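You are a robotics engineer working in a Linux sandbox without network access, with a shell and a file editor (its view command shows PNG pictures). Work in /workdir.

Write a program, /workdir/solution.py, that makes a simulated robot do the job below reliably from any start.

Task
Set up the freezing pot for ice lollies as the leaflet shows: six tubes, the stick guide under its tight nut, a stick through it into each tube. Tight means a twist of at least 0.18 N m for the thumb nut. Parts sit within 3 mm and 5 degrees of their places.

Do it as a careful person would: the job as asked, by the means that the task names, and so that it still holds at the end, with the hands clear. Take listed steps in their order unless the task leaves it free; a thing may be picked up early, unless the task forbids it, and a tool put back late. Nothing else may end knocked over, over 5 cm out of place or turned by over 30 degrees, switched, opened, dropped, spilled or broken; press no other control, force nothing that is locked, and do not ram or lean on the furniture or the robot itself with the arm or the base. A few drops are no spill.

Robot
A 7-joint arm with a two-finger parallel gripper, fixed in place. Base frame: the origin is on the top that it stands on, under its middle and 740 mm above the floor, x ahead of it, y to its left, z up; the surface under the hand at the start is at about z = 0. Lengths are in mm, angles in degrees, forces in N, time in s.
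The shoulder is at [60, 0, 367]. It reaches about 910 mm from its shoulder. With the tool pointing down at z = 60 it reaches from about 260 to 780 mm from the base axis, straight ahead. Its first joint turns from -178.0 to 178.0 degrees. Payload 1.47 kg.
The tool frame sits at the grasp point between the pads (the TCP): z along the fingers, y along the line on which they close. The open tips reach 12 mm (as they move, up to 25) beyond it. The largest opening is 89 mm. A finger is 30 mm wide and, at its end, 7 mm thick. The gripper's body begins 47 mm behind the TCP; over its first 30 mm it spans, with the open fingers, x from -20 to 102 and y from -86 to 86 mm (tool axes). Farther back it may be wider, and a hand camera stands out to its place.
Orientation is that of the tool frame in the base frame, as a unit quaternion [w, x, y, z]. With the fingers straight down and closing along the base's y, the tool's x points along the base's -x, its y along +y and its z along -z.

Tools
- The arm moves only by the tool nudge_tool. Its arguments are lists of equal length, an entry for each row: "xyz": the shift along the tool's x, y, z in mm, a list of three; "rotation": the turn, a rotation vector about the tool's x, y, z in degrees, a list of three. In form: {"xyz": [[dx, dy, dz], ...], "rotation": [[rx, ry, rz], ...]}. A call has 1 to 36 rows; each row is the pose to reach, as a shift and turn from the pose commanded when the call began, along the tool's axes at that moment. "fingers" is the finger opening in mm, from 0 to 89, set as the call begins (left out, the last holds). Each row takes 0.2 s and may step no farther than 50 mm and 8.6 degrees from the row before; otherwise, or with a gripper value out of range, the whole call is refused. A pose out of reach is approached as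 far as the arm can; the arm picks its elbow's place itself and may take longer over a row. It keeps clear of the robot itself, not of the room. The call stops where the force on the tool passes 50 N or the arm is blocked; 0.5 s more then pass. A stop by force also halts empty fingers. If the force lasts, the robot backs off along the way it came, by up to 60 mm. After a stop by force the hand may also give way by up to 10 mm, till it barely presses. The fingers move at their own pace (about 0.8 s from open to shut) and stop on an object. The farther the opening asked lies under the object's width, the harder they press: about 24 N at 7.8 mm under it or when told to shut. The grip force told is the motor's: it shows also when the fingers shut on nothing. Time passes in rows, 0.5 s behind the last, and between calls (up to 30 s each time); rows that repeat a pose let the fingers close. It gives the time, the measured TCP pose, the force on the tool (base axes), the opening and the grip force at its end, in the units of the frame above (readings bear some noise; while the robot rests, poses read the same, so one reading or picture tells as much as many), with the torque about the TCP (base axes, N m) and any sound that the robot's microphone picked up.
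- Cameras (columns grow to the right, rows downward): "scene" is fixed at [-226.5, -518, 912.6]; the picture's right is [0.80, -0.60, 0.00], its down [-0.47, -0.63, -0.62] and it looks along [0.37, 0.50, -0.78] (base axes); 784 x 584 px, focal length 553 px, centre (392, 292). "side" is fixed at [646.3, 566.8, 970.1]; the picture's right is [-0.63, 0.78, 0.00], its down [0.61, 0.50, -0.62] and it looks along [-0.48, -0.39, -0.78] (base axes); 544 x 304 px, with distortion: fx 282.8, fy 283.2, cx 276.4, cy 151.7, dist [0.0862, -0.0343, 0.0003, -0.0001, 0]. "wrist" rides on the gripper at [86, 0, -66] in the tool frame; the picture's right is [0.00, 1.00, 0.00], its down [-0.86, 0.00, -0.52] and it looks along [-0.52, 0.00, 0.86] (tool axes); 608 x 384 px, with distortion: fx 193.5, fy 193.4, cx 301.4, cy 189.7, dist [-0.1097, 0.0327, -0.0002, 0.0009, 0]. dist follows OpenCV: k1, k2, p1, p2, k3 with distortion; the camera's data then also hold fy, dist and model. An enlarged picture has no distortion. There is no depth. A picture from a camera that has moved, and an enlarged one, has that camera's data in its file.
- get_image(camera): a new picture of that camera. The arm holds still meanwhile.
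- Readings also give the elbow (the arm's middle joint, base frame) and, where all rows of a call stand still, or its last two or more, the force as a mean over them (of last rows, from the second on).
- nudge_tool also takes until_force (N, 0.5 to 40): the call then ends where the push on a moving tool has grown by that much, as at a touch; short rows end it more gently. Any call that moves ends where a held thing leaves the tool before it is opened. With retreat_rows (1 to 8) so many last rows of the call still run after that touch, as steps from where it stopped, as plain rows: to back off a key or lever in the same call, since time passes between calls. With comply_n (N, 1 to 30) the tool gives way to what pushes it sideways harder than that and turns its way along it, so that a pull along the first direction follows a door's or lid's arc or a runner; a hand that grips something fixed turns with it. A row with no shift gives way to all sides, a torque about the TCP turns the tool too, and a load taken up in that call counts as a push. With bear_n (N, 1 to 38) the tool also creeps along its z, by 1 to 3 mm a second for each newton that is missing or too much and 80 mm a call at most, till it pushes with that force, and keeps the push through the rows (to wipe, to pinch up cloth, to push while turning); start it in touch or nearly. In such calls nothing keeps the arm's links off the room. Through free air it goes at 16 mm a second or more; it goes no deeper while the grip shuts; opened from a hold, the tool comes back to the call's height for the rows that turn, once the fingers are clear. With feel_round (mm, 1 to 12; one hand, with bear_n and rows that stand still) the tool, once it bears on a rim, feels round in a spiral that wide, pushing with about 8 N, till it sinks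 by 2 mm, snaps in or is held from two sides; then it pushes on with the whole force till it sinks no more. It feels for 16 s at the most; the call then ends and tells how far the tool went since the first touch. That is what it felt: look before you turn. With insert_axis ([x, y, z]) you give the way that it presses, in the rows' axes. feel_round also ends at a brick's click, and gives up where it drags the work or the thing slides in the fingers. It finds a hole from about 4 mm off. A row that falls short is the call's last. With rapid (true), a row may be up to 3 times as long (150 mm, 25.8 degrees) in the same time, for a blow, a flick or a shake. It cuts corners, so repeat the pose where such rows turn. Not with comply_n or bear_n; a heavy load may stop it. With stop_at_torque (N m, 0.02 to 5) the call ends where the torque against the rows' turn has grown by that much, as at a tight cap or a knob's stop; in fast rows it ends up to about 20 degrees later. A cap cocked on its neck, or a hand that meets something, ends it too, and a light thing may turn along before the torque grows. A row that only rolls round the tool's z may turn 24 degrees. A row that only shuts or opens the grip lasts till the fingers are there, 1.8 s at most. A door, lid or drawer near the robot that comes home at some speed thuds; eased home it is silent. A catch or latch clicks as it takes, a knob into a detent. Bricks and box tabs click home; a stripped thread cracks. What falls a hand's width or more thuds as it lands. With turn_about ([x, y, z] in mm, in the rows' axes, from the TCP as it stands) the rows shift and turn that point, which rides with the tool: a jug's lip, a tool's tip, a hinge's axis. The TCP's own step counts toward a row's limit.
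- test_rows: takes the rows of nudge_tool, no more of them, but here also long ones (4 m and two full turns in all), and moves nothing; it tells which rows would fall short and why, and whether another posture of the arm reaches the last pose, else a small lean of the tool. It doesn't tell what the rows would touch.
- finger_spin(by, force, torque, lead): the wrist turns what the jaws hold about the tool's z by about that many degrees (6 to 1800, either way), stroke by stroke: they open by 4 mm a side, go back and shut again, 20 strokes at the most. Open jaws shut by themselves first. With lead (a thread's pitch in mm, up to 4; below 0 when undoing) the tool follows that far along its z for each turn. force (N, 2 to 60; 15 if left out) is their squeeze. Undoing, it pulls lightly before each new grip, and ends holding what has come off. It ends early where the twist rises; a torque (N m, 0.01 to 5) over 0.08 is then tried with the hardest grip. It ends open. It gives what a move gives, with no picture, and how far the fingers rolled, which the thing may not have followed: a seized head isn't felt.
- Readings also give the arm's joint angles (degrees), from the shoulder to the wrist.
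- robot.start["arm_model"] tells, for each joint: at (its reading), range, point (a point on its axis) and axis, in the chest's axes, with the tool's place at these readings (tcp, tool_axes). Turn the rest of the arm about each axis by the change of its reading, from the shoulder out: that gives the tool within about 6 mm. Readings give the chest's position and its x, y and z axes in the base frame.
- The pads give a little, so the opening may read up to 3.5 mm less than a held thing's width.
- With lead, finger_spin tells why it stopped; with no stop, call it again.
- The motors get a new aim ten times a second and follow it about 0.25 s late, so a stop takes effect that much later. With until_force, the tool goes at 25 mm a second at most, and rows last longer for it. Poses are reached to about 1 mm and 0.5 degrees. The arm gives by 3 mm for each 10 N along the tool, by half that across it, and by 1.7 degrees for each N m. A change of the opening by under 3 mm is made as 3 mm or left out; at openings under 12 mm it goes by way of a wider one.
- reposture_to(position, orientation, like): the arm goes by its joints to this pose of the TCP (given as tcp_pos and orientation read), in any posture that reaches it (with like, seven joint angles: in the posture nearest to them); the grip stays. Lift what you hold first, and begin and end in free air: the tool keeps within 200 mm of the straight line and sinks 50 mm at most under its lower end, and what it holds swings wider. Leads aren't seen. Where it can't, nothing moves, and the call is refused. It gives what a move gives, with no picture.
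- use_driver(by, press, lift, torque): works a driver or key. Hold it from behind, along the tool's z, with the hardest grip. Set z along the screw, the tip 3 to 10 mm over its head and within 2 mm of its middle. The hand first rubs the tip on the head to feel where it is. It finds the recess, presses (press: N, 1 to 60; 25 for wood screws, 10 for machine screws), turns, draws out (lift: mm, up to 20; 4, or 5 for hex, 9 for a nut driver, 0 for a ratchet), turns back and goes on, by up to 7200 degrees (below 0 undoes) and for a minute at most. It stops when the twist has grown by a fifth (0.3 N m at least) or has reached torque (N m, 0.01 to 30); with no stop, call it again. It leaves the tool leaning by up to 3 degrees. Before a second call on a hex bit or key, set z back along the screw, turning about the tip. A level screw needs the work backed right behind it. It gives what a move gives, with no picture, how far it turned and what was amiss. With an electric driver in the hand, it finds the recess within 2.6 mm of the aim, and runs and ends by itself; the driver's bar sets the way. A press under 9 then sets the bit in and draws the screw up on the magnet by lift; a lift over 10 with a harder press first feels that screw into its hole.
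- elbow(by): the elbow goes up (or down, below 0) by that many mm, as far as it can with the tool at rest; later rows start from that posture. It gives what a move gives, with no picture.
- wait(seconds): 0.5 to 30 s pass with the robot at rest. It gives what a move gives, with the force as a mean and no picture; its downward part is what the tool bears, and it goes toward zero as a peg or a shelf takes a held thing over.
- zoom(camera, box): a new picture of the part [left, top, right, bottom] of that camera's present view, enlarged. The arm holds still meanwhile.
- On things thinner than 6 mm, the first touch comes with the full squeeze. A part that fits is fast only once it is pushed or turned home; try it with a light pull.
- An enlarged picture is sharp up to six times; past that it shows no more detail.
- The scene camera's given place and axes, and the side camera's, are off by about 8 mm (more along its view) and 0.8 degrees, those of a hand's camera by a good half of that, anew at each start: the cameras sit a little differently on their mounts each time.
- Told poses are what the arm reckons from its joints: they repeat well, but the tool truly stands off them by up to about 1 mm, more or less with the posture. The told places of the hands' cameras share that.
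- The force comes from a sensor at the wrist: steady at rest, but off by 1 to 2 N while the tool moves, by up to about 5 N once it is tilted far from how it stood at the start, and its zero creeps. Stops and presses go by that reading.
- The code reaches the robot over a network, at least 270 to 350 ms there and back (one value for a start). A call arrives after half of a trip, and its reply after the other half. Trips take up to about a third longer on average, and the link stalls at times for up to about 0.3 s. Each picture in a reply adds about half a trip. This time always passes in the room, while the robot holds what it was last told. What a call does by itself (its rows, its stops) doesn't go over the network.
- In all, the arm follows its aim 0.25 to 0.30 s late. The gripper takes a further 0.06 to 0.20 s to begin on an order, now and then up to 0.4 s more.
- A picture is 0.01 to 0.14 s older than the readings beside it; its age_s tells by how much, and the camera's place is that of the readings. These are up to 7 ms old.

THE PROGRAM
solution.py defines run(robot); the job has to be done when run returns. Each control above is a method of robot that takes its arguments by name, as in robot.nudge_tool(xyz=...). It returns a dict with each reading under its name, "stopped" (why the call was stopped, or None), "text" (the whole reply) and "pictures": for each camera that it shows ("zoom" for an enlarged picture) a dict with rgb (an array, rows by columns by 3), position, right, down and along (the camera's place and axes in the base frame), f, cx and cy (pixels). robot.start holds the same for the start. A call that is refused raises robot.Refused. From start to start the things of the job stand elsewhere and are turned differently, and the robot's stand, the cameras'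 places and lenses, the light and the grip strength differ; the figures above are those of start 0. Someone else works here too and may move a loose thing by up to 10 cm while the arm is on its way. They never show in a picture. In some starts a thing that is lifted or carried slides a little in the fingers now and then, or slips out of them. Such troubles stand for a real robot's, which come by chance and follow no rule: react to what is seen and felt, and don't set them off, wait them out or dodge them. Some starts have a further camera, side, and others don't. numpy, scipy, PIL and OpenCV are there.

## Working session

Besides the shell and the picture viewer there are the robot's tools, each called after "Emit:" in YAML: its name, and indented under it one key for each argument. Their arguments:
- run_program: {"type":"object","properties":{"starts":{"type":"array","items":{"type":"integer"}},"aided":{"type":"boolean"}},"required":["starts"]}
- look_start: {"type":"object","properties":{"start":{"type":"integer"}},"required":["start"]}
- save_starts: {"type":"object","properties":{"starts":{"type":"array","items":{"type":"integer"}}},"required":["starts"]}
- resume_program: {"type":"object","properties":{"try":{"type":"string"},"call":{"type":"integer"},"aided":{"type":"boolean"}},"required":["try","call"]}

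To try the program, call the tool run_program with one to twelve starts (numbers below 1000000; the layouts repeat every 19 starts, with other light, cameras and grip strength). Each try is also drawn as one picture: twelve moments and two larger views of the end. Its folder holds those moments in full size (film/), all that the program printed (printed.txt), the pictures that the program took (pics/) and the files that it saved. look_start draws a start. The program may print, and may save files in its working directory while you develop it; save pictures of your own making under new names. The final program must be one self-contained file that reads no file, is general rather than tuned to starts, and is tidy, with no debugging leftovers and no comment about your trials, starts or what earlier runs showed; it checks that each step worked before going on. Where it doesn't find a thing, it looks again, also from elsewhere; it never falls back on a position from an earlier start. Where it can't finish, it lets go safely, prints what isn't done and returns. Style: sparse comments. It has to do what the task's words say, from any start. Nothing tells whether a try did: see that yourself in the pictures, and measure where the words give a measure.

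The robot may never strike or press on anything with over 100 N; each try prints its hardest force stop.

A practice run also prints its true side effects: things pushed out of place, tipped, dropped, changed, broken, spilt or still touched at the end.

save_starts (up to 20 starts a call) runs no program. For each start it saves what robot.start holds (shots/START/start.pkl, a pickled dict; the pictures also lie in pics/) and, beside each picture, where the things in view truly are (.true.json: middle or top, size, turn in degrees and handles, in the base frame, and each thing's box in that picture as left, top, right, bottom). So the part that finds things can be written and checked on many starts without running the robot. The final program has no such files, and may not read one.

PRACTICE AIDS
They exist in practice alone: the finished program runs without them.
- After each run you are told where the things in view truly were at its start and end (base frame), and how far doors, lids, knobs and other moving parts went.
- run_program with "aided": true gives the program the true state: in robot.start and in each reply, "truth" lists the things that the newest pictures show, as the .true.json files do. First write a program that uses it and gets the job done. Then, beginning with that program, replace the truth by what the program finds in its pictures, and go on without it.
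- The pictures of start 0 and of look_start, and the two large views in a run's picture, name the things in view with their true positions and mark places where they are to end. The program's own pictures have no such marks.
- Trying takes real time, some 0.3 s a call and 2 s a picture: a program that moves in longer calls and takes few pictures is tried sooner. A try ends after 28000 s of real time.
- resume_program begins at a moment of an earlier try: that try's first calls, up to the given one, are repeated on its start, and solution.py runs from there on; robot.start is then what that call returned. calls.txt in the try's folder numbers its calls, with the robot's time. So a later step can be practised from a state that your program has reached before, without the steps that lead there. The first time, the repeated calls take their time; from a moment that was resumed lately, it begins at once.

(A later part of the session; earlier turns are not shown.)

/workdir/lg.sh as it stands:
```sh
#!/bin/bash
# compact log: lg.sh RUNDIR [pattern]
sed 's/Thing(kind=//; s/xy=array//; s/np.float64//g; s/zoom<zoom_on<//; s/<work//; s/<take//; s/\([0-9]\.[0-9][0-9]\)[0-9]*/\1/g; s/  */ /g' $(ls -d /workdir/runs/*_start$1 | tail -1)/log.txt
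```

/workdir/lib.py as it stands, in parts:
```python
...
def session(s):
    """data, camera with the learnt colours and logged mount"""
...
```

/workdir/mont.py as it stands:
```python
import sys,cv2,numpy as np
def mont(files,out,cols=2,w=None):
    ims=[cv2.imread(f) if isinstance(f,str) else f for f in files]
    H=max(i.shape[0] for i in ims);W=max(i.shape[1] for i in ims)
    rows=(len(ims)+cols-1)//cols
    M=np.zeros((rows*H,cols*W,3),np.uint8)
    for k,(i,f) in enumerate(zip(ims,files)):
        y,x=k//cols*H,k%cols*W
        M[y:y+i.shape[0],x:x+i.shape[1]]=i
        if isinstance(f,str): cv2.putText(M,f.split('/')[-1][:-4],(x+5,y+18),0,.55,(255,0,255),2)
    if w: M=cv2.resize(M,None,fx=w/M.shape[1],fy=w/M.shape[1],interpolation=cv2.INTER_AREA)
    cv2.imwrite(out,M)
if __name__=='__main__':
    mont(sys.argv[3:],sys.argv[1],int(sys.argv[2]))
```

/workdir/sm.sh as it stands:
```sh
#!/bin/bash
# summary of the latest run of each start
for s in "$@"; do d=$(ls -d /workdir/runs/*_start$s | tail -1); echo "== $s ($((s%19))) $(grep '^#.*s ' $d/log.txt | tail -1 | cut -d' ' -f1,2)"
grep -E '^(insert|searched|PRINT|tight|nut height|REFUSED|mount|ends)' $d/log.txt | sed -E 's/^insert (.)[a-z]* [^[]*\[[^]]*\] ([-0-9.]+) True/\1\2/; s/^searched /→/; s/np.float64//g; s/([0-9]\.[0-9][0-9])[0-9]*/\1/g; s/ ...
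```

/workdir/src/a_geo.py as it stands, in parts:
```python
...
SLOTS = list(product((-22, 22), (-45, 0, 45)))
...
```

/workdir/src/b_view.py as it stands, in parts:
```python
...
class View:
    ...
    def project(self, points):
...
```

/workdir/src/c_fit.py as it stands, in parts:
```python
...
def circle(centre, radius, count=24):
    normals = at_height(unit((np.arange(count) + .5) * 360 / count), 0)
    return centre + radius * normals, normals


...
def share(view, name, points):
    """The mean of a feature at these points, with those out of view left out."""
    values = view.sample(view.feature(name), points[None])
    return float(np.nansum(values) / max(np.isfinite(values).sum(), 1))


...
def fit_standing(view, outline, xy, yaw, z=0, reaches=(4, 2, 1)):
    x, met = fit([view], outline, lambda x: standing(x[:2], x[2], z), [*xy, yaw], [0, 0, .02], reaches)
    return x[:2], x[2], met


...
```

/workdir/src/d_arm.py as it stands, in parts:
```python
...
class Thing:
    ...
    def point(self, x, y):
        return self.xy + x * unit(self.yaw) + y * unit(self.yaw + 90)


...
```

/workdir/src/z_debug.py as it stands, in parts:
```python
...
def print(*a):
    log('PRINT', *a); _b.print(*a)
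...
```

Emit:
run_program:
  starts: [172,175,177,178,179,181,182,188,185,186]
  aided: false

```text
start 172: the program ran to its end; ended at 783 s after 391 calls; force stops 0; side effects: none; picture: runs/036_start172/film.png
truly, at the start (base frame, mm): freezing pot middle [569.0, -61.0, 56.0], turned 34.0 degrees; lolly tube middle [462.0, -281.0, 38.0], turned -55.0 degrees; lolly tube middle [588.0, -251.0, 38.0], turned 42.0 degrees; lolly tube middle [670.0, -355.0, 38.0], turned 167.0 degrees; lolly tube middle [777.0, -46.0, 38.0], turned 4.0 degrees; lolly tube middle [527.0, -228.0, 38.0], turned 85.0 degrees; lolly tube middle [681.0, -162.0, 38.0], turned 156.0 degrees; stick guide middle [388.0, 27.0, 6.0], turned 130.0 degrees; bamboo stick middle [345.0, 321.0, 68.0], turned 166.0 degrees; bamboo stick middle [303.0, 332.0, 68.0], turned 166.0 degrees; bamboo stick middle [335.0, 277.0, 68.0], turned 166.0 degrees; bamboo stick middle [292.0, 288.0, 68.0], turned 166.0 degrees; bamboo stick middle [324.0, 234.0, 68.0], turned 166.0 degrees; bamboo stick middle [281.0, 244.0, 68.0], turned 166.0 degrees; thumb nut middle [451.0, -156.0, 7.0], turned -172.0 degrees; leaflet middle [245.0, -328.0, 133.0], turned 141.0 degrees
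truly, at the end (base frame, mm): freezing pot middle [569.0, -62.0, 56.0], turned 34.0 degrees; lolly tube middle [616.0, -31.0, 46.0], turned -32.0 degrees; lolly tube middle [565.0, -6.0, 46.0], turned 14.0 degrees; lolly tube middle [621.0, -86.0, 46.0], turned -170.0 degrees; lolly tube middle [573.0, -118.0, 46.0], turned 48.0 degrees; lolly tube middle [523.0, -93.0, 46.0], turned 98.0 degrees; lolly tube middle [519.0, -38.0, 46.0], turned 159.0 degrees; stick guide middle [569.0, -62.0, 91.0], turned 94.0 degrees; bamboo stick middle [572.0, -118.0, 72.0], turned 124.0 degrees; bamboo stick middle [619.0, -87.0, 72.0], turned 106.0 degrees; bamboo stick middle [522.0, -93.0, 72.0], turned 121.0 degrees; bamboo stick middle [616.0, -30.0, 72.0], turned 104.0 degrees; bamboo stick middle [518.0, -37.0, 72.0], turned 120.0 degrees; bamboo stick middle [565.0, -6.0, 72.0], turned 123.0 degrees; thumb nut middle [569.0, -62.0, 104.0], turned -74.0 degrees; leaflet middle [245.0, -328.0, 133.0], turned 141.0 degrees
Done.

start 175: the program ran to its end; ended at 1489 s after 765 calls; force stops 0; side effects: none; picture: runs/036_start175/film.png
truly, at the start (base frame, mm): freezing pot middle [308.0, 196.0, 56.0], turned -11.0 degrees; lolly tube middle [251.0, 355.0, 38.0], turned 45.0 degrees; lolly tube middle [58.0, 582.0, 38.0], turned 179.0 degrees; lolly tube middle [360.0, 680.0, 38.0], turned -118.0 degrees; lolly tube middle [278.0, 432.0, 38.0], turned -176.0 degrees; lolly tube middle [359.0, 415.0, 38.0], turned 149.0 degrees; lolly tube middle [118.0, 518.0, 38.0], turned -137.0 degrees; stick guide middle [241.0, -53.0, 6.0], turned -92.0 degrees; bamboo stick middle [245.0, -171.0, 68.0], turned -127.0 degrees; bamboo stick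 middle [219.0, -206.0, 68.0], turned -127.0 degrees; bamboo stick middle [281.0, -198.0, 68.0], turned -127.0 degrees; bamboo stick middle [255.0, -233.0, 68.0], turned -127.0 degrees; bamboo stick middle [317.0, -224.0, 68.0], turned -127.0 degrees; bamboo stick middle [291.0, -260.0, 68.0], turned -127.0 degrees; thumb nut middle [383.0, 542.0, 7.0], turned 167.0 degrees; tube block middle [280.0, 560.0, 16.0], turned -90.0 degrees
truly, at the end (base frame, mm): freezing pot middle [308.0, 196.0, 56.0], turned -11.0 degrees; lolly tube middle [290.0, 249.0, 46.0], turned -124.0 degrees; lolly tube middle [252.0, 207.0, 46.0], turned 107.0 degrees; lolly tube middle [326.0, 144.0, 46.0], turned -80.0 degrees; lolly tube middle [346.0, 239.0, 46.0], turned 49.0 degrees; lolly tube middle [363.0, 186.0, 46.0], turned -23.0 degrees; lolly tube middle [271.0, 155.0, 46.0], turned 175.0 degrees; stick guide middle [308.0, 196.0, 91.0], turned -71.0 degrees; bamboo stick middle [271.0, 154.0, 72.0], turned -47.0 degrees; bamboo stick middle [326.0, 144.0, 72.0], turned -57.0 degrees; bamboo stick middle [253.0, 206.0, 72.0], turned -33.0 degrees; bamboo stick middle [363.0, 185.0, 72.0], turned -58.0 degrees; bamboo stick middle [289.0, 249.0, 72.0], turned 23.0 degrees; bamboo stick middle [345.0, 239.0, 72.0], turned -34.0 degrees; thumb nut middle [308.0, 196.0, 104.0], turned -164.0 degrees; leaflet middle [616.0, 217.0, 133.0], turned -79.0 degrees
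Trouble: the held thing left the tool; the commanded pose is now the measured one
Trouble: the held thing left the tool; the commanded pose is now the measured one
Trouble: the held thing left the tool; the commanded pose is now the measured one
Trouble: a move did not arrive (stopped in row 7: the held thing left the tool; the commanded pose is now the measured one)
Trouble: the held thing left the tool; the commanded pose is now the measured one
Done.

start 177: the program ran to its end; ended at 849 s after 418 calls; force stops 0; side effects: none; picture: runs/036_start177/film.png
truly, at the start (base frame, mm): freezing pot middle [441.0, -247.0, 56.0], turned 172.0 degrees; lolly tube middle [477.0, -533.0, 38.0], turned 123.0 degrees; lolly tube middle [196.0, -265.0, 38.0], turned -149.0 degrees; lolly tube middle [289.0, -752.0, 38.0], turned -26.0 degrees; lolly tube middle [472.0, -631.0, 38.0], turned 120.0 degrees; lolly tube middle [142.0, -383.0, 38.0], turned 99.0 degrees; lolly tube middle [285.0, -447.0, 38.0], turned -81.0 degrees; stick guide middle [215.0, -70.0, 6.0], turned 80.0 degrees; bamboo stick middle [329.0, 124.0, 68.0], turned 66.0 degrees; bamboo stick middle [346.0, 165.0, 68.0], turned 66.0 degrees; bamboo stick middle [287.0, 142.0, 68.0], turned 66.0 degrees; bamboo stick middle [305.0, 183.0, 68.0], turned 66.0 degrees; bamboo stick middle [246.0, 161.0, 68.0], turned 66.0 degrees; bamboo stick middle [264.0, 201.0, 68.0], turned 66.0 degrees; thumb nut middle [166.0, -213.0, 7.0], turned -83.0 degrees; tube block middle [270.0, -610.0, 16.0], turned 90.0 degrees
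truly, at the end (base frame, mm): freezing pot middle [441.0, -247.0, 56.0], turned 172.0 degrees; lolly tube middle [407.0, -292.0, 46.0], turned 79.0 degrees; lolly tube middle [386.0, -240.0, 46.0], turned -123.0 degrees; lolly tube middle [496.0, -256.0, 46.0], turned -89.0 degrees; lolly tube middle [463.0, -299.0, 46.0], turned 128.0 degrees; lolly tube middle [474.0, -203.0, 46.0], turned 85.0 degrees; lolly tube middle [420.0, -196.0, 46.0], turned -52.0 degrees; stick guide middle [441.0, -248.0, 91.0], turned 112.0 degrees; bamboo stick middle [385.0, -239.0, 72.0], turned 13.0 degrees; bamboo stick middle [406.0, -291.0, 72.0], turned 5.0 degrees; bamboo stick middle [420.0, -195.0, 72.0], turned 4.0 degrees; bamboo stick middle [475.0, -203.0, 72.0], turned 25.0 degrees; bamboo stick middle [461.0, -299.0, 72.0], turned -9.0 degrees; bamboo stick middle [496.0, -256.0, 72.0], turned -7.0 degrees; thumb nut middle [441.0, -247.0, 104.0], turned -92.0 degrees
Done.

start 178: the program ran to its end; ended at 1048 s after 527 calls; force stops 0; side effects: none; picture: runs/036_start178/film.png
truly, at the start (base frame, mm): freezing pot middle [344.0, 175.0, 56.0], turned 89.0 degrees; lolly tube middle [209.0, 353.0, 38.0], turned -136.0 degrees; lolly tube middle [467.0, 704.0, 38.0], turned -161.0 degrees; lolly tube middle [325.0, 313.0, 38.0], turned 96.0 degrees; lolly tube middle [282.0, 388.0, 38.0], turned 99.0 degrees; lolly tube middle [177.0, 594.0, 38.0], turned 175.0 degrees; lolly tube middle [192.0, 154.0, 38.0], turned 24.0 degrees; stick guide middle [290.0, -53.0, 6.0], turned -92.0 degrees; bamboo stick middle [240.0, -192.0, 68.0], turned -96.0 degrees; bamboo stick middle [236.0, -236.0, 68.0], turned -96.0 degrees; bamboo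 stick middle [285.0, -197.0, 68.0], turned -96.0 degrees; bamboo stick middle [280.0, -240.0, 68.0], turned -96.0 degrees; bamboo stick middle [330.0, -201.0, 68.0], turned -96.0 degrees; bamboo stick middle [325.0, -245.0, 68.0], turned -96.0 degrees; thumb nut middle [117.0, 390.0, 7.0], turned -50.0 degrees; leaflet middle [575.0, 273.0, 133.0], turned -90.0 degrees
truly, at the end (base frame, mm): freezing pot middle [344.0, 175.0, 56.0], turned 89.0 degrees; lolly tube middle [296.0, 204.0, 46.0], turned 167.0 degrees; lolly tube middle [345.0, 230.0, 46.0], turned 49.0 degrees; lolly tube middle [294.0, 148.0, 46.0], turned 77.0 degrees; lolly tube middle [394.0, 202.0, 46.0], turned 105.0 degrees; lolly tube middle [392.0, 146.0, 46.0], turned 111.0 degrees; lolly tube middle [342.0, 119.0, 46.0], turned 45.0 degrees; stick guide middle [344.0, 175.0, 91.0], turned -91.0 degrees; bamboo stick middle [394.0, 202.0, 72.0], turned -12.0 degrees; bamboo stick middle [345.0, 230.0, 72.0], turned -14.0 degrees; bamboo stick middle [342.0, 120.0, 72.0], turned -37.0 degrees; bamboo stick middle [296.0, 204.0, 72.0], turned -13.0 degrees; bamboo stick middle [294.0, 149.0, 72.0], turned -39.0 degrees; bamboo stick middle [392.0, 145.0, 72.0], turned -42.0 degrees; thumb nut middle [344.0, 175.0, 104.0], turned -108.0 degrees; leaflet middle [575.0, 273.0, 133.0], turned -90.0 degrees
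Trouble: a move did not arrive (stopped in row 7: the held thing left the tool; the commanded pose is now the measured one)
Trouble: no stick was found that the hand can get at
Done.

start 179: the program ran to its end; ended at 830 s after 415 calls; force stops 0; side effects: none; picture: runs/036_start179/film.png
truly, at the start (base frame, mm): freezing pot middle [382.0, 114.0, 56.0], turned -34.0 degrees; lolly tube middle [121.0, 342.0, 38.0], turned 133.0 degrees; lolly tube middle [226.0, 281.0, 38.0], turned 2.0 degrees; lolly tube middle [183.0, 569.0, 38.0], turned -89.0 degrees; lolly tube middle [322.0, 309.0, 38.0], turned -93.0 degrees; lolly tube middle [438.0, 457.0, 38.0], turned 138.0 degrees; lolly tube middle [401.0, 387.0, 38.0], turned 46.0 degrees; stick guide middle [245.0, -125.0, 6.0], turned -59.0 degrees; bamboo stick middle [183.0, -318.0, 68.0], turned -56.0 degrees; bamboo stick middle [207.0, -354.0, 68.0], turned -56.0 degrees; bamboo stick middle [220.0, -293.0, 68.0], turned -56.0 degrees; bamboo stick middle [245.0, -329.0, 68.0], turned -56.0 degrees; bamboo stick middle [258.0, -268.0, 68.0], turned -56.0 degrees; bamboo stick middle [282.0, -304.0, 68.0], turned -56.0 degrees; thumb nut middle [188.0, 196.0, 7.0], turned 100.0 degrees; leaflet middle [648.0, 165.0, 133.0], turned -88.0 degrees
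truly, at the end (base frame, mm): freezing pot middle [383.0, 114.0, 56.0], turned -34.0 degrees; lolly tube middle [387.0, 170.0, 46.0], turned 111.0 degrees; lolly tube middle [337.0, 146.0, 46.0], turned -58.0 degrees; lolly tube middle [433.0, 138.0, 46.0], turned -143.0 degrees; lolly tube middle [333.0, 89.0, 46.0], turned -123.0 degrees; lolly tube middle [429.0, 82.0, 46.0], turned 88.0 degrees; lolly tube middle [379.0, 58.0, 46.0], turned 54.0 degrees; stick guide middle [383.0, 114.0, 91.0], turned -34.0 degrees; bamboo stick middle [429.0, 82.0, 72.0], turned 13.0 degrees; bamboo stick middle [433.0, 137.0, 72.0], turned 26.0 degrees; bamboo stick middle [378.0, 58.0, 72.0], turned 9.0 degrees; bamboo stick middle [387.0, 169.0, 72.0], turned 27.0 degrees; bamboo stick middle [332.0, 89.0, 72.0], turned 9.0 degrees; bamboo stick middle [336.0, 144.0, 72.0], turned 8.0 degrees; thumb nut middle [383.0, 114.0, 104.0], turned 90.0 degrees; leaflet middle [648.0, 165.0, 133.0], turned -88.0 degrees
Done.

start 181: the program ran to its end; ended at 815 s after 411 calls; force stops 0; side effects: none; picture: runs/036_start181/film.png
truly, at the start (base frame, mm): freezing pot middle [520.0, 47.0, 56.0], turned 31.0 degrees; lolly tube middle [625.0, 230.0, 38.0], turned 24.0 degrees; lolly tube middle [593.0, 326.0, 38.0], turned 152.0 degrees; lolly tube middle [704.0, 158.0, 38.0], turned 62.0 degrees; lolly tube middle [660.0, 436.0, 38.0], turned -55.0 degrees; lolly tube middle [373.0, 283.0, 38.0], turned 42.0 degrees; lolly tube middle [769.0, 121.0, 38.0], turned -72.0 degrees; stick guide middle [265.0, -9.0, 6.0], turned -148.0 degrees; bamboo stick middle [258.0, -212.0, 68.0], turned -109.0 degrees; bamboo stick middle [244.0, -254.0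, 68.0], turned -109.0 degrees; bamboo stick middle [301.0, -227.0, 68.0], turned -109.0 degrees; bamboo stick middle [286.0, -268.0, 68.0], turned -109.0 degrees; bamboo stick middle [343.0, -242.0, 68.0], turned -109.0 degrees; bamboo stick middle [329.0, -283.0, 68.0], turned -109.0 degrees; thumb nut middle [394.0, 155.0, 7.0], turned 39.0 degrees; stick block middle [293.0, -248.0, 19.0], turned -109.0 degrees
truly, at the end (base frame, mm): freezing pot middle [520.0, 46.0, 56.0], turned 31.0 degrees; lolly tube middle [473.0, 18.0, 46.0], turned 10.0 degrees; lolly tube middle [570.0, 19.0, 46.0], turned 129.0 degrees; lolly tube middle [472.0, 74.0, 46.0], turned 57.0 degrees; lolly tube middle [569.0, 76.0, 46.0], turned -59.0 degrees; lolly tube middle [519.0, 102.0, 46.0], turned 48.0 degrees; lolly tube middle [522.0, -10.0, 46.0], turned -55.0 degrees; stick guide middle [520.0, 46.0, 91.0], turned -149.0 degrees; bamboo stick middle [522.0, -10.0, 72.0], turned -86.0 degrees; bamboo stick middle [569.0, 75.0, 72.0], turned -52.0 degrees; bamboo stick middle [470.0, 73.0, 72.0], turned -66.0 degrees; bamboo stick middle [569.0, 19.0, 72.0], turned -52.0 degrees; bamboo stick middle [472.0, 17.0, 72.0], turned -65.0 degrees; bamboo stick middle [518.0, 102.0, 72.0], turned -66.0 degrees; thumb nut middle [520.0, 46.0, 104.0], turned 16.0 degrees; leaflet middle [778.0, -96.0, 133.0], turned -139.0 degrees
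Done.

start 182: the program ran to its end; ended at 805 s after 402 calls; force stops 0; side effects: none; picture: runs/036_start182/film.png
truly, at the start (base frame, mm): freezing pot middle [373.0, -18.0, 56.0], turned -134.0 degrees; lolly tube middle [677.0, -41.0, 38.0], turned 140.0 degrees; lolly tube middle [373.0, 346.0, 38.0], turned 9.0 degrees; lolly tube middle [536.0, 337.0, 38.0], turned 31.0 degrees; lolly tube middle [550.0, -16.0, 38.0], turned -48.0 degrees; lolly tube middle [528.0, 409.0, 38.0], turned -140.0 degrees; lolly tube middle [461.0, 128.0, 38.0], turned 141.0 degrees; stick guide middle [268.0, -235.0, 6.0], turned -134.0 degrees; bamboo stick middle [123.0, -248.0, 68.0], turned -141.0 degrees; bamboo stick middle [88.0, -276.0, 68.0], turned -141.0 degrees; bamboo stick middle [151.0, -283.0, 68.0], turned -141.0 degrees; bamboo stick middle [117.0, -311.0, 68.0], turned -141.0 degrees; bamboo stick middle [179.0, -318.0, 68.0], turned -141.0 degrees; bamboo stick middle [145.0, -346.0, 68.0], turned -141.0 degrees; thumb nut middle [352.0, 225.0, 7.0], turned -174.0 degrees; tube block middle [629.0, 233.0, 16.0], turned -135.0 degrees
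truly, at the end (base frame, mm): freezing pot middle [373.0, -19.0, 56.0], turned -134.0 degrees; lolly tube middle [357.0, 35.0, 46.0], turned 94.0 degrees; lolly tube middle [389.0, -73.0, 46.0], turned -76.0 degrees; lolly tube middle [412.0, 22.0, 46.0], turned 17.0 degrees; lolly tube middle [335.0, -59.0, 46.0], turned -31.0 degrees; lolly tube middle [427.0, -33.0, 46.0], turned 176.0 degrees; lolly tube middle [318.0, -6.0, 46.0], turned 130.0 degrees; stick guide middle [373.0, -19.0, 91.0], turned -134.0 degrees; bamboo stick middle [318.0, -6.0, 72.0], turned -75.0 degrees; bamboo stick middle [387.0, -73.0, 72.0], turned -85.0 degrees; bamboo stick middle [335.0, -60.0, 72.0], turned -96.0 degrees; bamboo stick middle [411.0, 21.0, 72.0], turned -65.0 degrees; bamboo stick middle [357.0, 34.0, 72.0], turned -75.0 degrees; bamboo stick middle [427.0, -33.0, 72.0], turned -76.0 degrees; thumb nut middle [373.0, -19.0, 104.0], turned 151.0 degrees; leaflet middle [486.0, -314.0, 133.0], turned -129.0 degrees
Done.

start 188: the program ran to its end; ended at 799 s after 420 calls; force stops 0; side effects: none; picture: runs/036_start188/film.png
truly, at the start (base frame, mm): freezing pot middle [318.0, 133.0, 56.0], turned -65.0 degrees; lolly tube middle [353.0, 340.0, 38.0], turned 153.0 degrees; lolly tube middle [461.0, 305.0, 38.0], turned -92.0 degrees; lolly tube middle [237.0, 312.0, 38.0], turned 86.0 degrees; lolly tube middle [383.0, 398.0, 38.0], turned 14.0 degrees; lolly tube middle [115.0, 429.0, 38.0], turned -106.0 degrees; lolly tube middle [107.0, 478.0, 38.0], turned 82.0 degrees; stick guide middle [348.0, -101.0, 6.0], turned -11.0 degrees; bamboo stick middle [265.0, -263.0, 68.0], turned -124.0 degrees; bamboo stick middle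 [240.0, -300.0, 68.0], turned -124.0 degrees; bamboo stick middle [302.0, -288.0, 68.0], turned -124.0 degrees; bamboo stick middle [278.0, -325.0, 68.0], turned -124.0 degrees; bamboo stick middle [340.0, -314.0, 68.0], turned -124.0 degrees; bamboo stick middle [315.0, -350.0, 68.0], turned -124.0 degrees; thumb nut middle [172.0, -41.0, 7.0], turned -37.0 degrees; leaflet middle [624.0, 219.0, 133.0], turned -82.0 degrees
truly, at the end (base frame, mm): freezing pot middle [318.0, 133.0, 56.0], turned -65.0 degrees; lolly tube middle [263.0, 139.0, 46.0], turned 131.0 degrees; lolly tube middle [342.0, 83.0, 46.0], turned -75.0 degrees; lolly tube middle [286.0, 87.0, 46.0], turned 52.0 degrees; lolly tube middle [295.0, 185.0, 46.0], turned 51.0 degrees; lolly tube middle [374.0, 129.0, 46.0], turned -161.0 degrees; lolly tube middle [351.0, 180.0, 46.0], turned 48.0 degrees; stick guide middle [318.0, 134.0, 91.0], turned -5.0 degrees; bamboo stick middle [286.0, 88.0, 72.0], turned -47.0 degrees; bamboo stick middle [341.0, 83.0, 72.0], turned -58.0 degrees; bamboo stick middle [262.0, 139.0, 72.0], turned -47.0 degrees; bamboo stick middle [374.0, 128.0, 72.0], turned -47.0 degrees; bamboo stick middle [295.0, 185.0, 72.0], turned -55.0 degrees; bamboo stick middle [351.0, 179.0, 72.0], turned -47.0 degrees; thumb nut middle [318.0, 133.0, 104.0], turned -5.0 degrees; leaflet middle [624.0, 219.0, 133.0], turned -82.0 degrees
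Done.

start 185: the program ran to its end; ended at 854 s after 427 calls; force stops 0; side effects: none; picture: runs/036_start185/film.png
truly, at the start (base frame, mm): freezing pot middle [260.0, 80.0, 56.0], turned 142.0 degrees; lolly tube middle [372.0, 355.0, 38.0], turned 8.0 degrees; lolly tube middle [710.0, 330.0, 38.0], turned 157.0 degrees; lolly tube middle [525.0, 95.0, 38.0], turned 168.0 degrees; lolly tube middle [470.0, 115.0, 38.0], turned -153.0 degrees; lolly tube middle [427.0, 21.0, 38.0], turned -180.0 degrees; lolly tube middle [290.0, -101.0, 38.0], turned 83.0 degrees; stick guide middle [210.0, -208.0, 6.0], turned -123.0 degrees; bamboo stick middle [47.0, -328.0, 68.0], turned -121.0 degrees; bamboo stick middle [24.0, -366.0, 68.0], turned -121.0 degrees; bamboo stick middle [85.0, -352.0, 68.0], turned -121.0 degrees; bamboo stick middle [62.0, -389.0, 68.0], turned -121.0 degrees; bamboo stick middle [124.0, -375.0, 68.0], turned -121.0 degrees; bamboo stick middle [101.0, -413.0, 68.0], turned -121.0 degrees; thumb nut middle [394.0, -85.0, 7.0], turned 157.0 degrees; leaflet middle [484.0, -291.0, 133.0], turned -129.0 degrees
truly, at the end (base frame, mm): freezing pot middle [261.0, 79.0, 56.0], turned 142.0 degrees; lolly tube middle [305.0, 45.0, 46.0], turned -41.0 degrees; lolly tube middle [312.0, 100.0, 46.0], turned 151.0 degrees; lolly tube middle [269.0, 135.0, 46.0], turned -157.0 degrees; lolly tube middle [254.0, 24.0, 46.0], turned -41.0 degrees; lolly tube middle [210.0, 58.0, 46.0], turned -116.0 degrees; lolly tube middle [217.0, 113.0, 46.0], turned 86.0 degrees; stick guide middle [261.0, 79.0, 91.0], turned -38.0 degrees; bamboo stick middle [305.0, 44.0, 72.0], turned -10.0 degrees; bamboo stick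 middle [254.0, 23.0, 72.0], turned -131.0 degrees; bamboo stick middle [209.0, 57.0, 72.0], turned -133.0 degrees; bamboo stick middle [268.0, 134.0, 72.0], turned -19.0 degrees; bamboo stick middle [217.0, 113.0, 72.0], turned -122.0 degrees; bamboo stick middle [313.0, 100.0, 72.0], turned -24.0 degrees; thumb nut middle [261.0, 79.0, 104.0], turned -178.0 degrees; tube block middle [559.0, 233.0, 16.0], turned -135.0 degrees
Done.

start 186: the program ran to its end; ended at 829 s after 411 calls; force stops 0; side effects: none; picture: runs/036_start186/film.png
truly, at the start (base frame, mm): freezing pot middle [269.0, 185.0, 56.0], turned -86.0 degrees; lolly tube middle [305.0, 407.0, 38.0], turned 40.0 degrees; lolly tube middle [206.0, 374.0, 38.0], turned 174.0 degrees; lolly tube middle [260.0, 323.0, 38.0], turned -11.0 degrees; lolly tube middle [114.0, 443.0, 38.0], turned 115.0 degrees; lolly tube middle [412.0, 434.0, 38.0], turned 116.0 degrees; lolly tube middle [103.0, 637.0, 38.0], turned 145.0 degrees; stick guide middle [189.0, -33.0, 6.0], turned -88.0 degrees; bamboo stick middle [203.0, -201.0, 68.0], turned -63.0 degrees; bamboo stick middle [223.0, -240.0, 68.0], turned -63.0 degrees; bamboo stick middle [243.0, -180.0, 68.0], turned -63.0 degrees; bamboo stick middle [263.0, -219.0, 68.0], turned -63.0 degrees; bamboo stick middle [283.0, -160.0, 68.0], turned -63.0 degrees; bamboo stick middle [303.0, -199.0, 68.0], turned -63.0 degrees; thumb nut middle [133.0, 360.0, 7.0], turned 65.0 degrees; tube block middle [280.0, 560.0, 16.0], turned -90.0 degrees
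truly, at the end (base frame, mm): freezing pot middle [269.0, 185.0, 56.0], turned -86.0 degrees; lolly tube middle [220.0, 209.0, 46.0], turned -16.0 degrees; lolly tube middle [274.0, 129.0, 46.0], turned 166.0 degrees; lolly tube middle [222.0, 153.0, 46.0], turned -30.0 degrees; lolly tube middle [266.0, 241.0, 46.0], turned 96.0 degrees; lolly tube middle [320.0, 160.0, 46.0], turned 69.0 degrees; lolly tube middle [316.0, 216.0, 46.0], turned 108.0 degrees; stick guide middle [270.0, 185.0, 91.0], turned -26.0 degrees; bamboo stick middle [320.0, 161.0, 72.0], turned 8.0 degrees; bamboo stick middle [315.0, 216.0, 72.0], turned 28.0 degrees; bamboo stick middle [273.0, 129.0, 72.0], turned 2.0 degrees; bamboo stick middle [265.0, 240.0, 72.0], turned 23.0 degrees; bamboo stick middle [223.0, 153.0, 72.0], turned 7.0 degrees; bamboo stick middle [218.0, 209.0, 72.0], turned 23.0 degrees; thumb nut middle [269.0, 185.0, 104.0], turned 21.0 degrees; leaflet middle [587.0, 298.0, 133.0], turned -94.0 degrees
Done.
```

```bash
cd /workdir && ./sm.sh 172 175 177 178 179 181 182 188 185 186 | cut -c1-700
```

```text
== 172 (1) #391 783s
cal [1. 1. 1. 1. 1.] [0.29 0.53];t0.2;t0.0;t-0.3;t-0.0;t-0.4;t-0.1;g0.3;n6.8;→0.2;tight [0.3];nut height -1.25;s0.0;s0.1;s0.1;s-0.1;s0.1;s-0.1;PRINT Done.;
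== 175 (4) #765 1489s
cal [1. 1. 1. 1. 1.] [0.16 0.14];!! the held thing left the tool; the commanded pose is now the measured one;!! the held thing left the tool; the commanded pose is now the measured one;t0.4;t-0.2;t0.2;ends {(-20.76): np.float32(2.53), (159.23): np.float32(4.60)};REFUSED [ 12.92 1.91 0. 142.73 83.51 -54.31 -39.39];t-0.1;!! the held thing left the tool; the commanded pose is now the measured one;ends {(-21.04): np.float32(2.59), (158.95): np.float32(4.67)};REFUSED [ 12.97 1.86 0. 142.73 83.58 -54.33 -39.44];t-0.2;ends {(-21.20): np.float32(2.53), (158.79): np.float32(4.64)};REFUSED [ 12.86 1.87 0. 142.63 83.55 -54.26 -39.54];t0.2;g0.0;!! a move did not arrive (stopped in row 7: the held thing 
== 177 (6) #418 848s
cal [1. 1. 1. 1. 1.] [0.23 0.24];t0.0;t-0.2;t-0.5;t0.6;t-0.5;t-0.6;g0.0;n0.3;tight [0.34];nut height -0.45;s0.2;s0.5;s0.2;s0.2;s0.5;s0.7;PRINT Done.;
== 178 (7) #527 1048s
cal [1. 1. 1. 1. 1.] [0.24 0.26];t-0.2;t0.2;t0.0;!! a move did not arrive (stopped in row 7: the held thing left the tool; the commanded pose is now the measur;t-0.5;t0.1;ends {(-13.23): np.float32(2.38), (166.76): np.float32(4.81)};t0.2;g-0.1;n0.1;tight [0.31];nut height -1.25;s-0.2;s0.3;s-0.9;s-0.3;s0.0;!! no stick was found that the hand can get at;s-0.2;PRINT Done.;
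== 179 (8) #415 830s
cal [1. 1. 1. 1. 1.] [0.32 0.29];t-0.1;t-0.4;t-0.1;t0.0;t-0.3;t-0.2;g0.1;n6.3;→0.0;tight [0.31];nut height -1.35;s-0.2;s-0.3;s-0.4;s-0.2;s-0.1;s-0.2;PRINT Done.;
== 181 (10) #411 815s
cal [0.99 1. 1. 1. 1. ] [0.19 0.13];t-0.3;t-0.7;t-0.2;t-0.2;t-0.3;t-0.4;g0.4;n5.3;→-0.3;tight [0.27];nut height -0.95;s-0.2;s-0.2;s0.1;s-0.1;s-0.3;s0.1;PRINT Done.;
== 182 (11) #402 804s
cal [1. 1. 1. 1. 1.] [0.3 0.44];t0.0;t0.0;t0.0;t0.0;t-0.2;t0.1;g0.2;n4.9;→-0.3;tight [0.27];nut height -1.35;s0.1;s-0.3;s-0.4;s-0.5;s-0.2;s-0.5;PRINT Done.;
== 188 (17) #420 799s
cal [1. 0.99 1. 1. 1. ] [0.26 0.24];t-0.3;t0.1;t0.1;t0.1;t-0.3;t-0.1;g-0.2;n4.8;→0.1;tight [0.29];nut height -1.35;s-0.4;s-0.4;s-0.1;s-0.2;s-0.2;s-0.3;PRINT Done.;
== 185 (14) #427 854s
cal [1. 1. 1. 1. 1.] [0.21 0.39];t-0.5;t-0.3;t-0.4;t-0.6;t-0.3;t0.0;g6.9;→-0.1;n4.3;→0.0;tight [0.34];nut height -1.25;s0.1;s-0.3;s-0.4;s-0.3;s-0.6;s-0.4;PRINT Done.;
== 186 (15) #411 829s
cal [1. 1. 1. 1. 1.] [0.18 0.27];t0.0;t0.0;t-0.5;t-0.3;t-0.1;t-0.2;g-0.2;n-0.3;tight [0.27];nut height -1.55;s-0.1;s-0.5;s-0.2;s-0.3;s-0.2;s-0.2;PRINT Done.;
```

```bash
cd /workdir && ./lg.sh 178 | grep -n -A75 "left the tool" | grep -v "overview" | cut -c1-210 | head -60; ./lg.sh 175 | grep "^#.*left the tool" | cut -c1-150
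```

```text
117:#98 188s move<pick<insert [282.0,387.2,181.1,59.9,-0.0,0.0] F[0.5,-0.7,-0.1] T0.01 w0.0 [57,9,3,133,-1,38,1] stopped in row 7: the held thing left the tool; the commande 
118:PRINT Trouble: a move did not arrive (stopped in row 7: the held thing left the tool; the commanded pose is now the measured one)
119-
120-#99 189s grip<back_off [281.9,387.0,181.0,59.9,-0.1,0.1] F[0.4,-0.7,-0.1] T0.0 w12.8 [57,9,3,133,-1,38,1] 
121-#100 191s back_off [282.0,386.9,260.5,59.9,-0.0,0.0] F[0.3,-0.4,-0.2] T0.01 w12.8 [57,0,4,128,0,52,0] 
145-wall 'wall', ([797.64, 12.66]), yaw=(270.90), z=0.0, slope=0.0, doubtful=False)
146-#124 230s swing<travel<look_at_pot<survey [238.3,287.3,283.3,95.9,4.6,-3.4] F[-0.2,-0.1,-0.4] T0.0 w88.4 [58,-28,0,152,0,50,-38] 
147-#125 232s swing<travel<look_at_pot<survey [350.4,119.8,219.9,97.5,0.2,0.2] F[0.5,-0.4,-0.4] T0.0 w88.4 [23,-21,0,157,0,44,-75] 
148-#126 pic35 look_at_pot<survey []
149-pot 'pot', ([343.75, 174.81]), yaw=(-31.39), z=0.0, slope=0.0, doubtful=False) 0.98 {3, 4, 5} {0, 1, 2}
150-#127 239s grip<hover<pick [350.2,120.5,220.2,97.7,0.2,-0.0] F[0.4,-0.5,-0.3] T0.0 w43.6 [23,-21,0,157,0,44,-75] 
151-#128 242s swing<travel<hover<pick [358.3,363.3,233.3,88.9,-0.1,0.2] F[0.2,-0.5,-0.2] T0.0 w43.6 [45,7,6,125,-1,48,-38] 
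152-#129 244s swing<travel<hover<pick [176.3,593.7,181.9,80.0,-0.0,0.0] F[0.1,-0.7,-0.1] T0.0 w43.6 [79,35,0,93,0,52,-1] 
153-#130 pic36 look_at<hover<pick []
154-close 'tube', ([175., 595.]), yaw=(0.0), z=0.0, slope=0.0, doubtful=False) -> [176.73 593.74] 0.0 1.0 1.0
155-#131 247s move<pick<insert [176.3,593.4,181.9,80.0,0.0,-0.2] F[0.3,-0.4,0.0] T0.0 w43.6 [79,35,0,93,0,52,-1] 
156-#132 249s move<pick<insert [176.4,593.3,123.5,80.0,-0.1,0.1] F[-0.1,-0.7,0.0] T-0.01 w43.6 [78,41,1,94,-1,46,-1] 
157-#133 252s feel<pick<insert [176.8,594.2,82.3,80.0,-0.0,0.0] F[0.1,-0.5,-0.1] T0.0 w43.6 [78,45,1,93,-1,41,-1] 
158-#134 253s grip<pick<insert [176.9,593.9,82.2,80.0,0.0,-0.2] F[0.2,-0.6,0.1] T0.0 w26.0 [78,45,1,93,-1,41,0] 
159-#135 256s move<pick<insert [177.1,593.7,181.9,80.0,-0.1,0.1] F[0.1,-0.5,-0.6] T0.0 w26.0 [78,35,2,93,-1,52,0] 
160-#136 257s swing<travel<look_at_pot<insert<fit_tube [176.9,593.5,232.0,80.0,-0.1,0.1] F[0.5,-0.1,0.3] T0.0 w26.0 [77,31,2,90,-1,59,0] 
161-#137 259s swing<travel<look_at_pot<insert<fit_tube [305.6,380.6,272.5,45.9,0.2,-0.6] F[0.3,-0.3,0.0] T0.0 w25.6 [57,0,1,126,-1,54,12] 
162-#138 261s swing<travel<look_at_pot<insert<fit_tube [290.1,164.6,231.4,11.5,0.1,-0.1] F[0.0,-0.3,-0.4] T0.0 w25.6 [36,-30,0,162,0,48,24] 
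163-#139 pic37 look_at_pot<insert<fit_tube []
164-pot 'pot', ([344.13, 174.85]), yaw=(-31.48), z=0.0, slope=0.0, doubtful=False) 0.97 {3, 4, 5} {0, 1, 2}
165-#140 264s swing<travel<insert<fit_tube [392.3,145.3,232.0,11.6,0.1,-0.1] F[0.0,-0.2,-0.3] T0.0 w25.6 [25,-12,-1,147,0,45,12] 
166-#141 pic38 insert<fit_tube []
167-False
168-#142 266s move<insert<fit_tube [392.4,145.4,186.2,11.6,0.1,-0.1] F[-0.1,-0.5,-0.5] T-0.01 w25.6 [24,-6,-1,150,0,36,12] 
169-#143 273s feel<insert<fit_tube [391.4,145.7,89.7,11.6,0.1,-0.1] F[0.0,-0.3,-0.2] T0.0 w25.6 [24,12,0,151,0,17,12] stopped in row 26: the force on the tool changed by as much 
170-insert tube 0 [391.89 145.61] -0.5 True
171-#144 274s grip<let_go<insert<fit_tube [391.5,145.7,89.7,11.6,0.1,-0.1] F[0.0,-0.4,0.1] T0.0 w38.4 [24,12,0,151,0,17,12] 
172-#145 276s move<let_go<insert<fit_tube [392.1,145.7,190.8,11.6,0.2,-0.0] F[0.1,-0.4,0.0] T0.0 w38.4 [24,-7,0,150,0,37,12] 
173-#146 278s swing<travel<look_at_pot<fit_tube [288.8,164.6,219.7,11.6,0.2,-0.1] F[0.4,-0.5,-0.3] T0.0 w38.4 [36,-29,0,163,0,46,24] 
174-#147 pic39 look_at_pot<fit_tube []
175-pot 'pot', ([343.86, 175.03]), yaw=(-31.57), z=0.0, slope=0.0, doubtful=False) 0.99 {0, 3, 4, 5} {1, 2}
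176-#148 282s swing<travel<hover<pick [455.0,436.8,271.2,35.5,14.7,3.2] F[0.1,-0.9,-0.3] T0.02 w38.4 [48,16,0,111,0,38,12] 
177-#149 285s swing<travel<hover<pick [463.5,697.1,186.5,60.1,30.1,-0.0] F[0.3,-0.7,0.3] T0.05 w38.4 [59,60,1,60,-1,30,0] 
178-#150 pic40 look_at<hover<pick []
179-close 'tube', ([466., 703.]), yaw=(0.0), z=0.0, slope=0.0, doubtful=False) -> [466.01 703.12] 14.4 0.7 1.0
180-#151 288s move<pick<insert [462.9,697.8,186.2,60.1,30.0,0.0] F[0.2,-0.7,0.1] T0.04 w43.6 [60,60,1,60,-1,30,0] 
181-#152 290s move<pick<insert [463.2,698.0,128.4,60.1,30.1,-0.0] F[0.0,-0.6,0.2] T0.02 w43.6 [60,67,1,58,-1,25,1] 
182-#153 293s feel<pick<insert [462.8,697.6,86.3,60.1,30.1,-0.0] F[0.2,-0.7,0.2] T0.04 w43.6 [60,72,1,54,-2,23,1] 
183-#154 294s grip<pick<insert [462.8,697.5,86.3,60.1,30.0,0.0] F[0.3,-0.9,0.4] T0.06 w25.2 [60,72,1,54,-1,23,1] 
184-#155 297s move<pick<insert [462.9,697.4,186.0,60.1,30.0,0.0] F[0.2,-0.7,-0.7] T0.04 w25.2 [59,60,1,60,-2,30,1] 
185-#156 298s swing<travel<look_at_pot<insert<fit_tube [463.0,697.6,227.6,60.1,30.0,0.0] F[0.2,-0.4,-0.4] T0.02 w25.2 [59,57,2,59,-2,34,1] 
186-#157 301s swing<travel<look_at_pot<insert<fit_tube [444.4,461.0,231.3,-13.1,10.2,-0.1] F[0.1,-0.5,-0.4] T0.01 w25.2 [53,28,0,97,-12,52,74] 
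187-#158 303s swing<travel<look_at_pot<insert<fit_tube [344.5,178.5,236.1,-88.5,30.1,-0.1] F[-0.3,-0.3,-0.6] T0.01 w25.2 [49,-2,-3,135,-23,70,146] 
188-#159 pic41 look_at_pot<insert<fit_tube []
189-pot 'pot', ([344.21, 175.77]), yaw=(-31.44), z=0.0, slope=0.0, doubtful=False) 0.94 {0, 4, 5} set()
190-#160 306s swing<travel<insert<fit_tube [346.0,237.7,236.5,-88.3,30.1,-0.0] F[-0.1,-0.6,-0.8] T0.0 w25.2 [51,6,0,126,-20,73,149] 
191-#161 pic42 insert<fit_tube []
192-False
193-#162 308s move<insert<fit_tube [345.6,238.2,190.4,-88.3,30.1,-0.0] F[-0.3,-0.2,-0.3] T0.01 w25.2 [50,11,0,128,-21,66,152] 
#47 80s swing<travel<look_at_pot<insert<fit_tube [267.6,287.3,242.0,53.1,0.1,-0.2] F[-1.6,1.2,-0.1] T0.01 w0.0 [54,-15,0,148,0,47,1] the held thing le
#85 147s swing<travel<look_at_pot<insert<fit_tube [315.3,251.6,256.7,46.9,0.2,0.5] F[-0.7,-0.8,-2.5] T0.0 w0.0 [46,-16,-1,146,0,50,-3] the held thing 
#245 452s swing<travel<put_down<raise_up [253.8,367.8,177.9,119.3,-0.1,0.1] F[-0.4,0.4,0.1] T0.0 w0.0 [56,4,6,139,-1,36,-57] the held thing left the t
#446 839s move<pick<insert [381.9,541.1,121.0,39.7,-0.3,0.2] F[-0.2,0.4,0.8] T-0.01 w0.0 [58,45,2,86,-2,49,20] stopped in row 7: the held thing left t
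#650 1258s swing<travel<look_at_pot<insert<fit_stick [300.9,134.9,271.1,28.9,-0.2,-0.7] F[0.9,0.1,0.6] T0.0 w0.0 [30,-36,0,158,-1,58,1] the held thing
```

```bash
cd /workdir && ./lg.sh 178 | grep -B32 -A60 "no stick was found" | grep -v "overview" | cut -c1-230 | head -70
```

```text
#424 858s feel<insert<fit_stick [393.4,145.8,131.1,11.5,0.1,-0.1] F[-0.1,-0.1,0.2] T0.0 w6.0 [23,4,1,151,0,25,12] stopped in row 32: the force on the tool changed by as much 
insert stick 0 [392.67 146.15] -0.3 True
#425 860s grip<let_go<insert<fit_stick [393.4,145.8,131.1,11.5,0.1,-0.1] F[0.0,-0.3,-0.1] T0.0 w18.8 [23,4,1,151,0,25,12] 
#426 862s move<let_go<insert<fit_stick [393.2,145.7,231.2,11.5,0.2,-0.1] F[-0.1,-0.2,-0.5] T0.0 w18.8 [22,-12,1,147,0,45,12] 
#427 864s swing<travel<look_at_pot<fit_stick [289.7,165.2,219.4,11.5,0.2,-0.3] F[0.2,-0.2,-0.6] T0.0 w18.8 [36,-28,0,163,0,46,24] 
#428 pic77 look_at_pot<fit_stick []
covered 'pot', ([344.81, 175.33]), yaw=(-31.39), z=0.0, slope=0.0, doubtful=False) 0.79 1.0 0.01 [1. 0. 0. 1. 1. 1.]
#429 867s swing<travel<hover<pick [345.7,-43.9,223.8,-19.2,-0.3,-0.1] F[0.3,-0.3,-0.5] T0.0 w18.8 [-8,-27,0,161,0,46,10] 
#430 869s swing<travel<hover<pick [236.2,-235.4,227.4,-50.1,0.2,0.1] F[0.3,-0.4,-0.6] T0.0 w18.8 [-52,-27,-1,160,0,47,-3] 
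#431 pic78 look_at<hover<pick []
close 'stick block', ([ 283.07, -217.88]), yaw=(84.12), z=0.0, slope=0.0, doubtful=np.False_) -> [ 283.89 -217.63] 84.0 0.96 0.94
#432 872s move<pick<insert [237.5,-234.4,227.5,-49.9,0.2,-0.1] F[0.2,-0.3,-0.6] T0.0 w18.8 [-52,-27,-1,160,-1,47,-2] 
#433 874s move<pick<insert [237.1,-234.4,175.9,-49.9,0.3,-0.0] F[0.1,-0.3,-0.3] T-0.01 w18.8 [-52,-18,-1,164,-1,34,-2] 
#434 877s feel<pick<insert [236.8,-235.2,127.0,-49.9,-0.4,-0.0] F[0.1,-0.3,-0.2] T-0.01 w18.8 [-51,-6,-2,164,0,22,-3] 
#435 878s grip<pick<insert [236.7,-235.2,127.1,-49.9,-0.3,0.0] F[0.0,-0.5,-0.1] T-0.01 w5.6 [-51,-6,-2,164,-1,22,-3] 
#436 880s move<pick<insert [236.2,-234.8,228.0,-49.9,-0.4,-0.0] F[0.2,-0.2,-0.5] T-0.01 w5.6 [-51,-27,-2,160,-1,47,-2] 
#437 882s swing<travel<look_at_pot<insert<fit_stick [236.3,-235.3,269.1,-49.9,-0.4,-0.0] F[0.1,-0.5,-0.8] T-0.01 w5.6 [-53,-31,0,156,0,56,-3] 
#438 884s swing<travel<look_at_pot<insert<fit_stick [344.2,-53.0,268.9,-8.9,-0.4,-0.1] F[0.1,-0.3,-0.5] T0.0 w5.6 [-10,-32,0,156,0,57,-2] 
#439 886s swing<travel<look_at_pot<insert<fit_stick [302.9,150.8,269.3,31.5,0.1,0.2] F[-0.1,-0.5,-0.6] T0.0 w5.6 [32,-34,0,157,0,57,0] 
#440 pic79 look_at_pot<insert<fit_stick []
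covered 'pot', ([344.68, 175.07]), yaw=(-31.64), z=0.0, slope=0.0, doubtful=False) 0.83 1.0 0.0 [1. 0. 0. 1. 1. 1.]
#441 889s swing<travel<insert<fit_stick [346.2,231.0,268.8,31.6,0.1,-0.0] F[-0.2,-0.4,-0.7] T-0.01 w5.6 [39,-15,0,143,0,52,8] 
#442 pic80 insert<fit_stick []
False
#443 891s move<insert<fit_stick [345.9,230.9,251.4,31.5,0.1,-0.0] F[-0.1,-0.2,-0.4] T0.0 w5.6 [39,-14,0,145,0,49,8] 
#444 898s feel<insert<fit_stick [346.8,231.5,131.1,31.5,0.1,-0.0] F[-0.2,-0.1,0.1] T-0.01 w5.6 [38,5,1,150,0,25,8] stopped in row 32: the force on the tool changed by as much 
insert stick 2 [346.28 231.05] 0.0 True
#445 900s grip<let_go<insert<fit_stick [346.8,231.5,131.0,31.5,0.1,-0.0] F[0.0,-0.2,-0.7] T0.0 w18.8 [38,5,1,150,0,25,8] 
#446 902s move<let_go<insert<fit_stick [346.8,231.4,230.7,31.5,0.1,-0.0] F[-0.1,-0.3,-0.6] T0.0 w18.8 [38,-11,1,146,0,45,7] 
#447 904s swing<travel<look_at_pot<fit_stick [296.2,146.4,220.1,31.5,0.2,-0.1] F[-0.2,-0.3,-0.4] T0.0 w18.8 [33,-30,-1,164,0,46,1] 
#448 pic81 look_at_pot<fit_stick []
covered 'pot', ([344.79, 175.13]), yaw=(-31.57), z=0.0, slope=0.0, doubtful=False) 0.74 1.0 0.0 [1. 0. 1. 1. 1. 1.]
PRINT Trouble: no stick was found that the hand can get at

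#449 906s grip<back_off [296.4,146.7,220.1,31.5,0.1,-0.0] F[0.0,-0.1,-0.4] T-0.01 w32.0 [33,-30,-1,163,-1,46,1] 
#450 908s back_off [296.9,147.1,260.4,31.5,0.1,-0.0] F[-0.1,-0.2,-0.7] T-0.01 w32.0 [32,-35,0,159,0,55,1] 
#451 909s back_off [340.9,174.2,260.0,31.5,-0.0,0.0] F[-0.1,-0.3,-0.3] T-0.01 w32.0 [32,-22,0,150,0,52,0] 
wall 'wall', ([796.41, -1.26]), yaw=(269.90), z=0.0, slope=0.0, doubtful=False)
#475 947s swing<travel<look_at_pot<survey [288.2,178.3,219.7,-1.5,-0.2,-0.1] F[0.1,-0.4,-0.6] T0.0 w88.8 [36,-26,2,161,1,46,38] 
#476 pic90 look_at_pot<survey []
covered 'pot', ([344.78, 175.2 ]), yaw=(-31.47), z=0.0, slope=0.0, doubtful=False) 0.86 1.0 0.01 [1. 0. 1. 0.99 1. 1. ]
wall 'wall', ([800.48, -1.27]), yaw=(269.90), z=0.0, slope=0.0, doubtful=False)
#499 990s swing<travel<look_at_pot<survey [250.1,263.6,281.9,74.1,5.7,-1.6] F[-0.2,-0.3,-0.5] T0.0 w88.8 [54,-30,0,154,1,50,-20] 
#500 991s swing<travel<look_at_pot<survey [319.0,125.5,219.5,65.0,-0.0,0.2] F[-0.3,-0.3,-0.9] T0.01 w88.8 [26,-27,0,162,0,46,-39] 
#501 pic99 look_at_pot<survey []
covered 'pot', ([344.41, 175.3 ]), yaw=(-31.64), z=0.0, slope=0.0, doubtful=False) 0.83 1.0 0.0 [1. 0. 1. 1. 1. 1.]
#502 1001s grip<hover<pick [319.1,126.3,219.6,64.7,-0.0,0.0] F[-0.3,-0.1,-0.9] T0.01 w20.0 [26,-27,0,162,0,45,-39] 
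#503 1003s swing<travel<hover<pick [371.9,-28.6,224.3,17.5,-0.1,0.1] F[-0.3,-0.5,-0.3] T0.0 w20.0 [-5,-22,-1,157,0,45,-23] 
```

```bash
cd /workdir && cat > t45.py <<'E'
from lib import *
from PIL import Image
D,cam=session(178)
L=[(i,l) for i,l in enumerate(D['log']) if 'look_at<' in l['tag'] and i>58]
ims=[]
blk=Thing('stick block',np.array([283.5,-217.7]),84.)
for i,l in L:
    v=View(l['pic'],cam); im=l['pic']['rgb'].copy()
    out=[]
    xy,yaw,met=fit_standing(v,block_outline,blk.xy,blk.yaw); b=Thing('stick block',xy,yaw)
    for s in SLOTS:
        p=b.point(*s); out.append(round(share(v,'dark',circle(np.r_[p,38],1.2)[0]),2))
        cv2.circle(im,tuple(np.round(v.project(np.r_[p,38])).astype(int)),2,(255,0,0),-1)
    print(i,l['call'],out); ims.append(im)
Image.fromarray(np.vstack([np.hstack(ims[-6:-3]),np.hstack(ims[-3:])])).resize((1500,632)).save('/tmp/a.png')
E
python t45.py
```

```text
62 351 [0.38, 0.0, 0.04, 0.46, 0.71, 0.89]
66 371 [0.04, 0.5, 0.65, 1.0, 0.66, 0.75]
70 391 [0.06, 0.4, 0.56, 1.0, 1.0, 0.65]
74 411 [0.28, 1.0, 0.76, 1.0, 1.0, 0.69]
78 431 [0.97, 1.0, 0.45, 1.0, 0.99, 0.47]
100 505 [1.0, 1.0, 0.95, 1.0, 1.0, 0.59]
101 507 [0.99, 1.0, 0.98, 1.0, 0.99, 0.45]
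```

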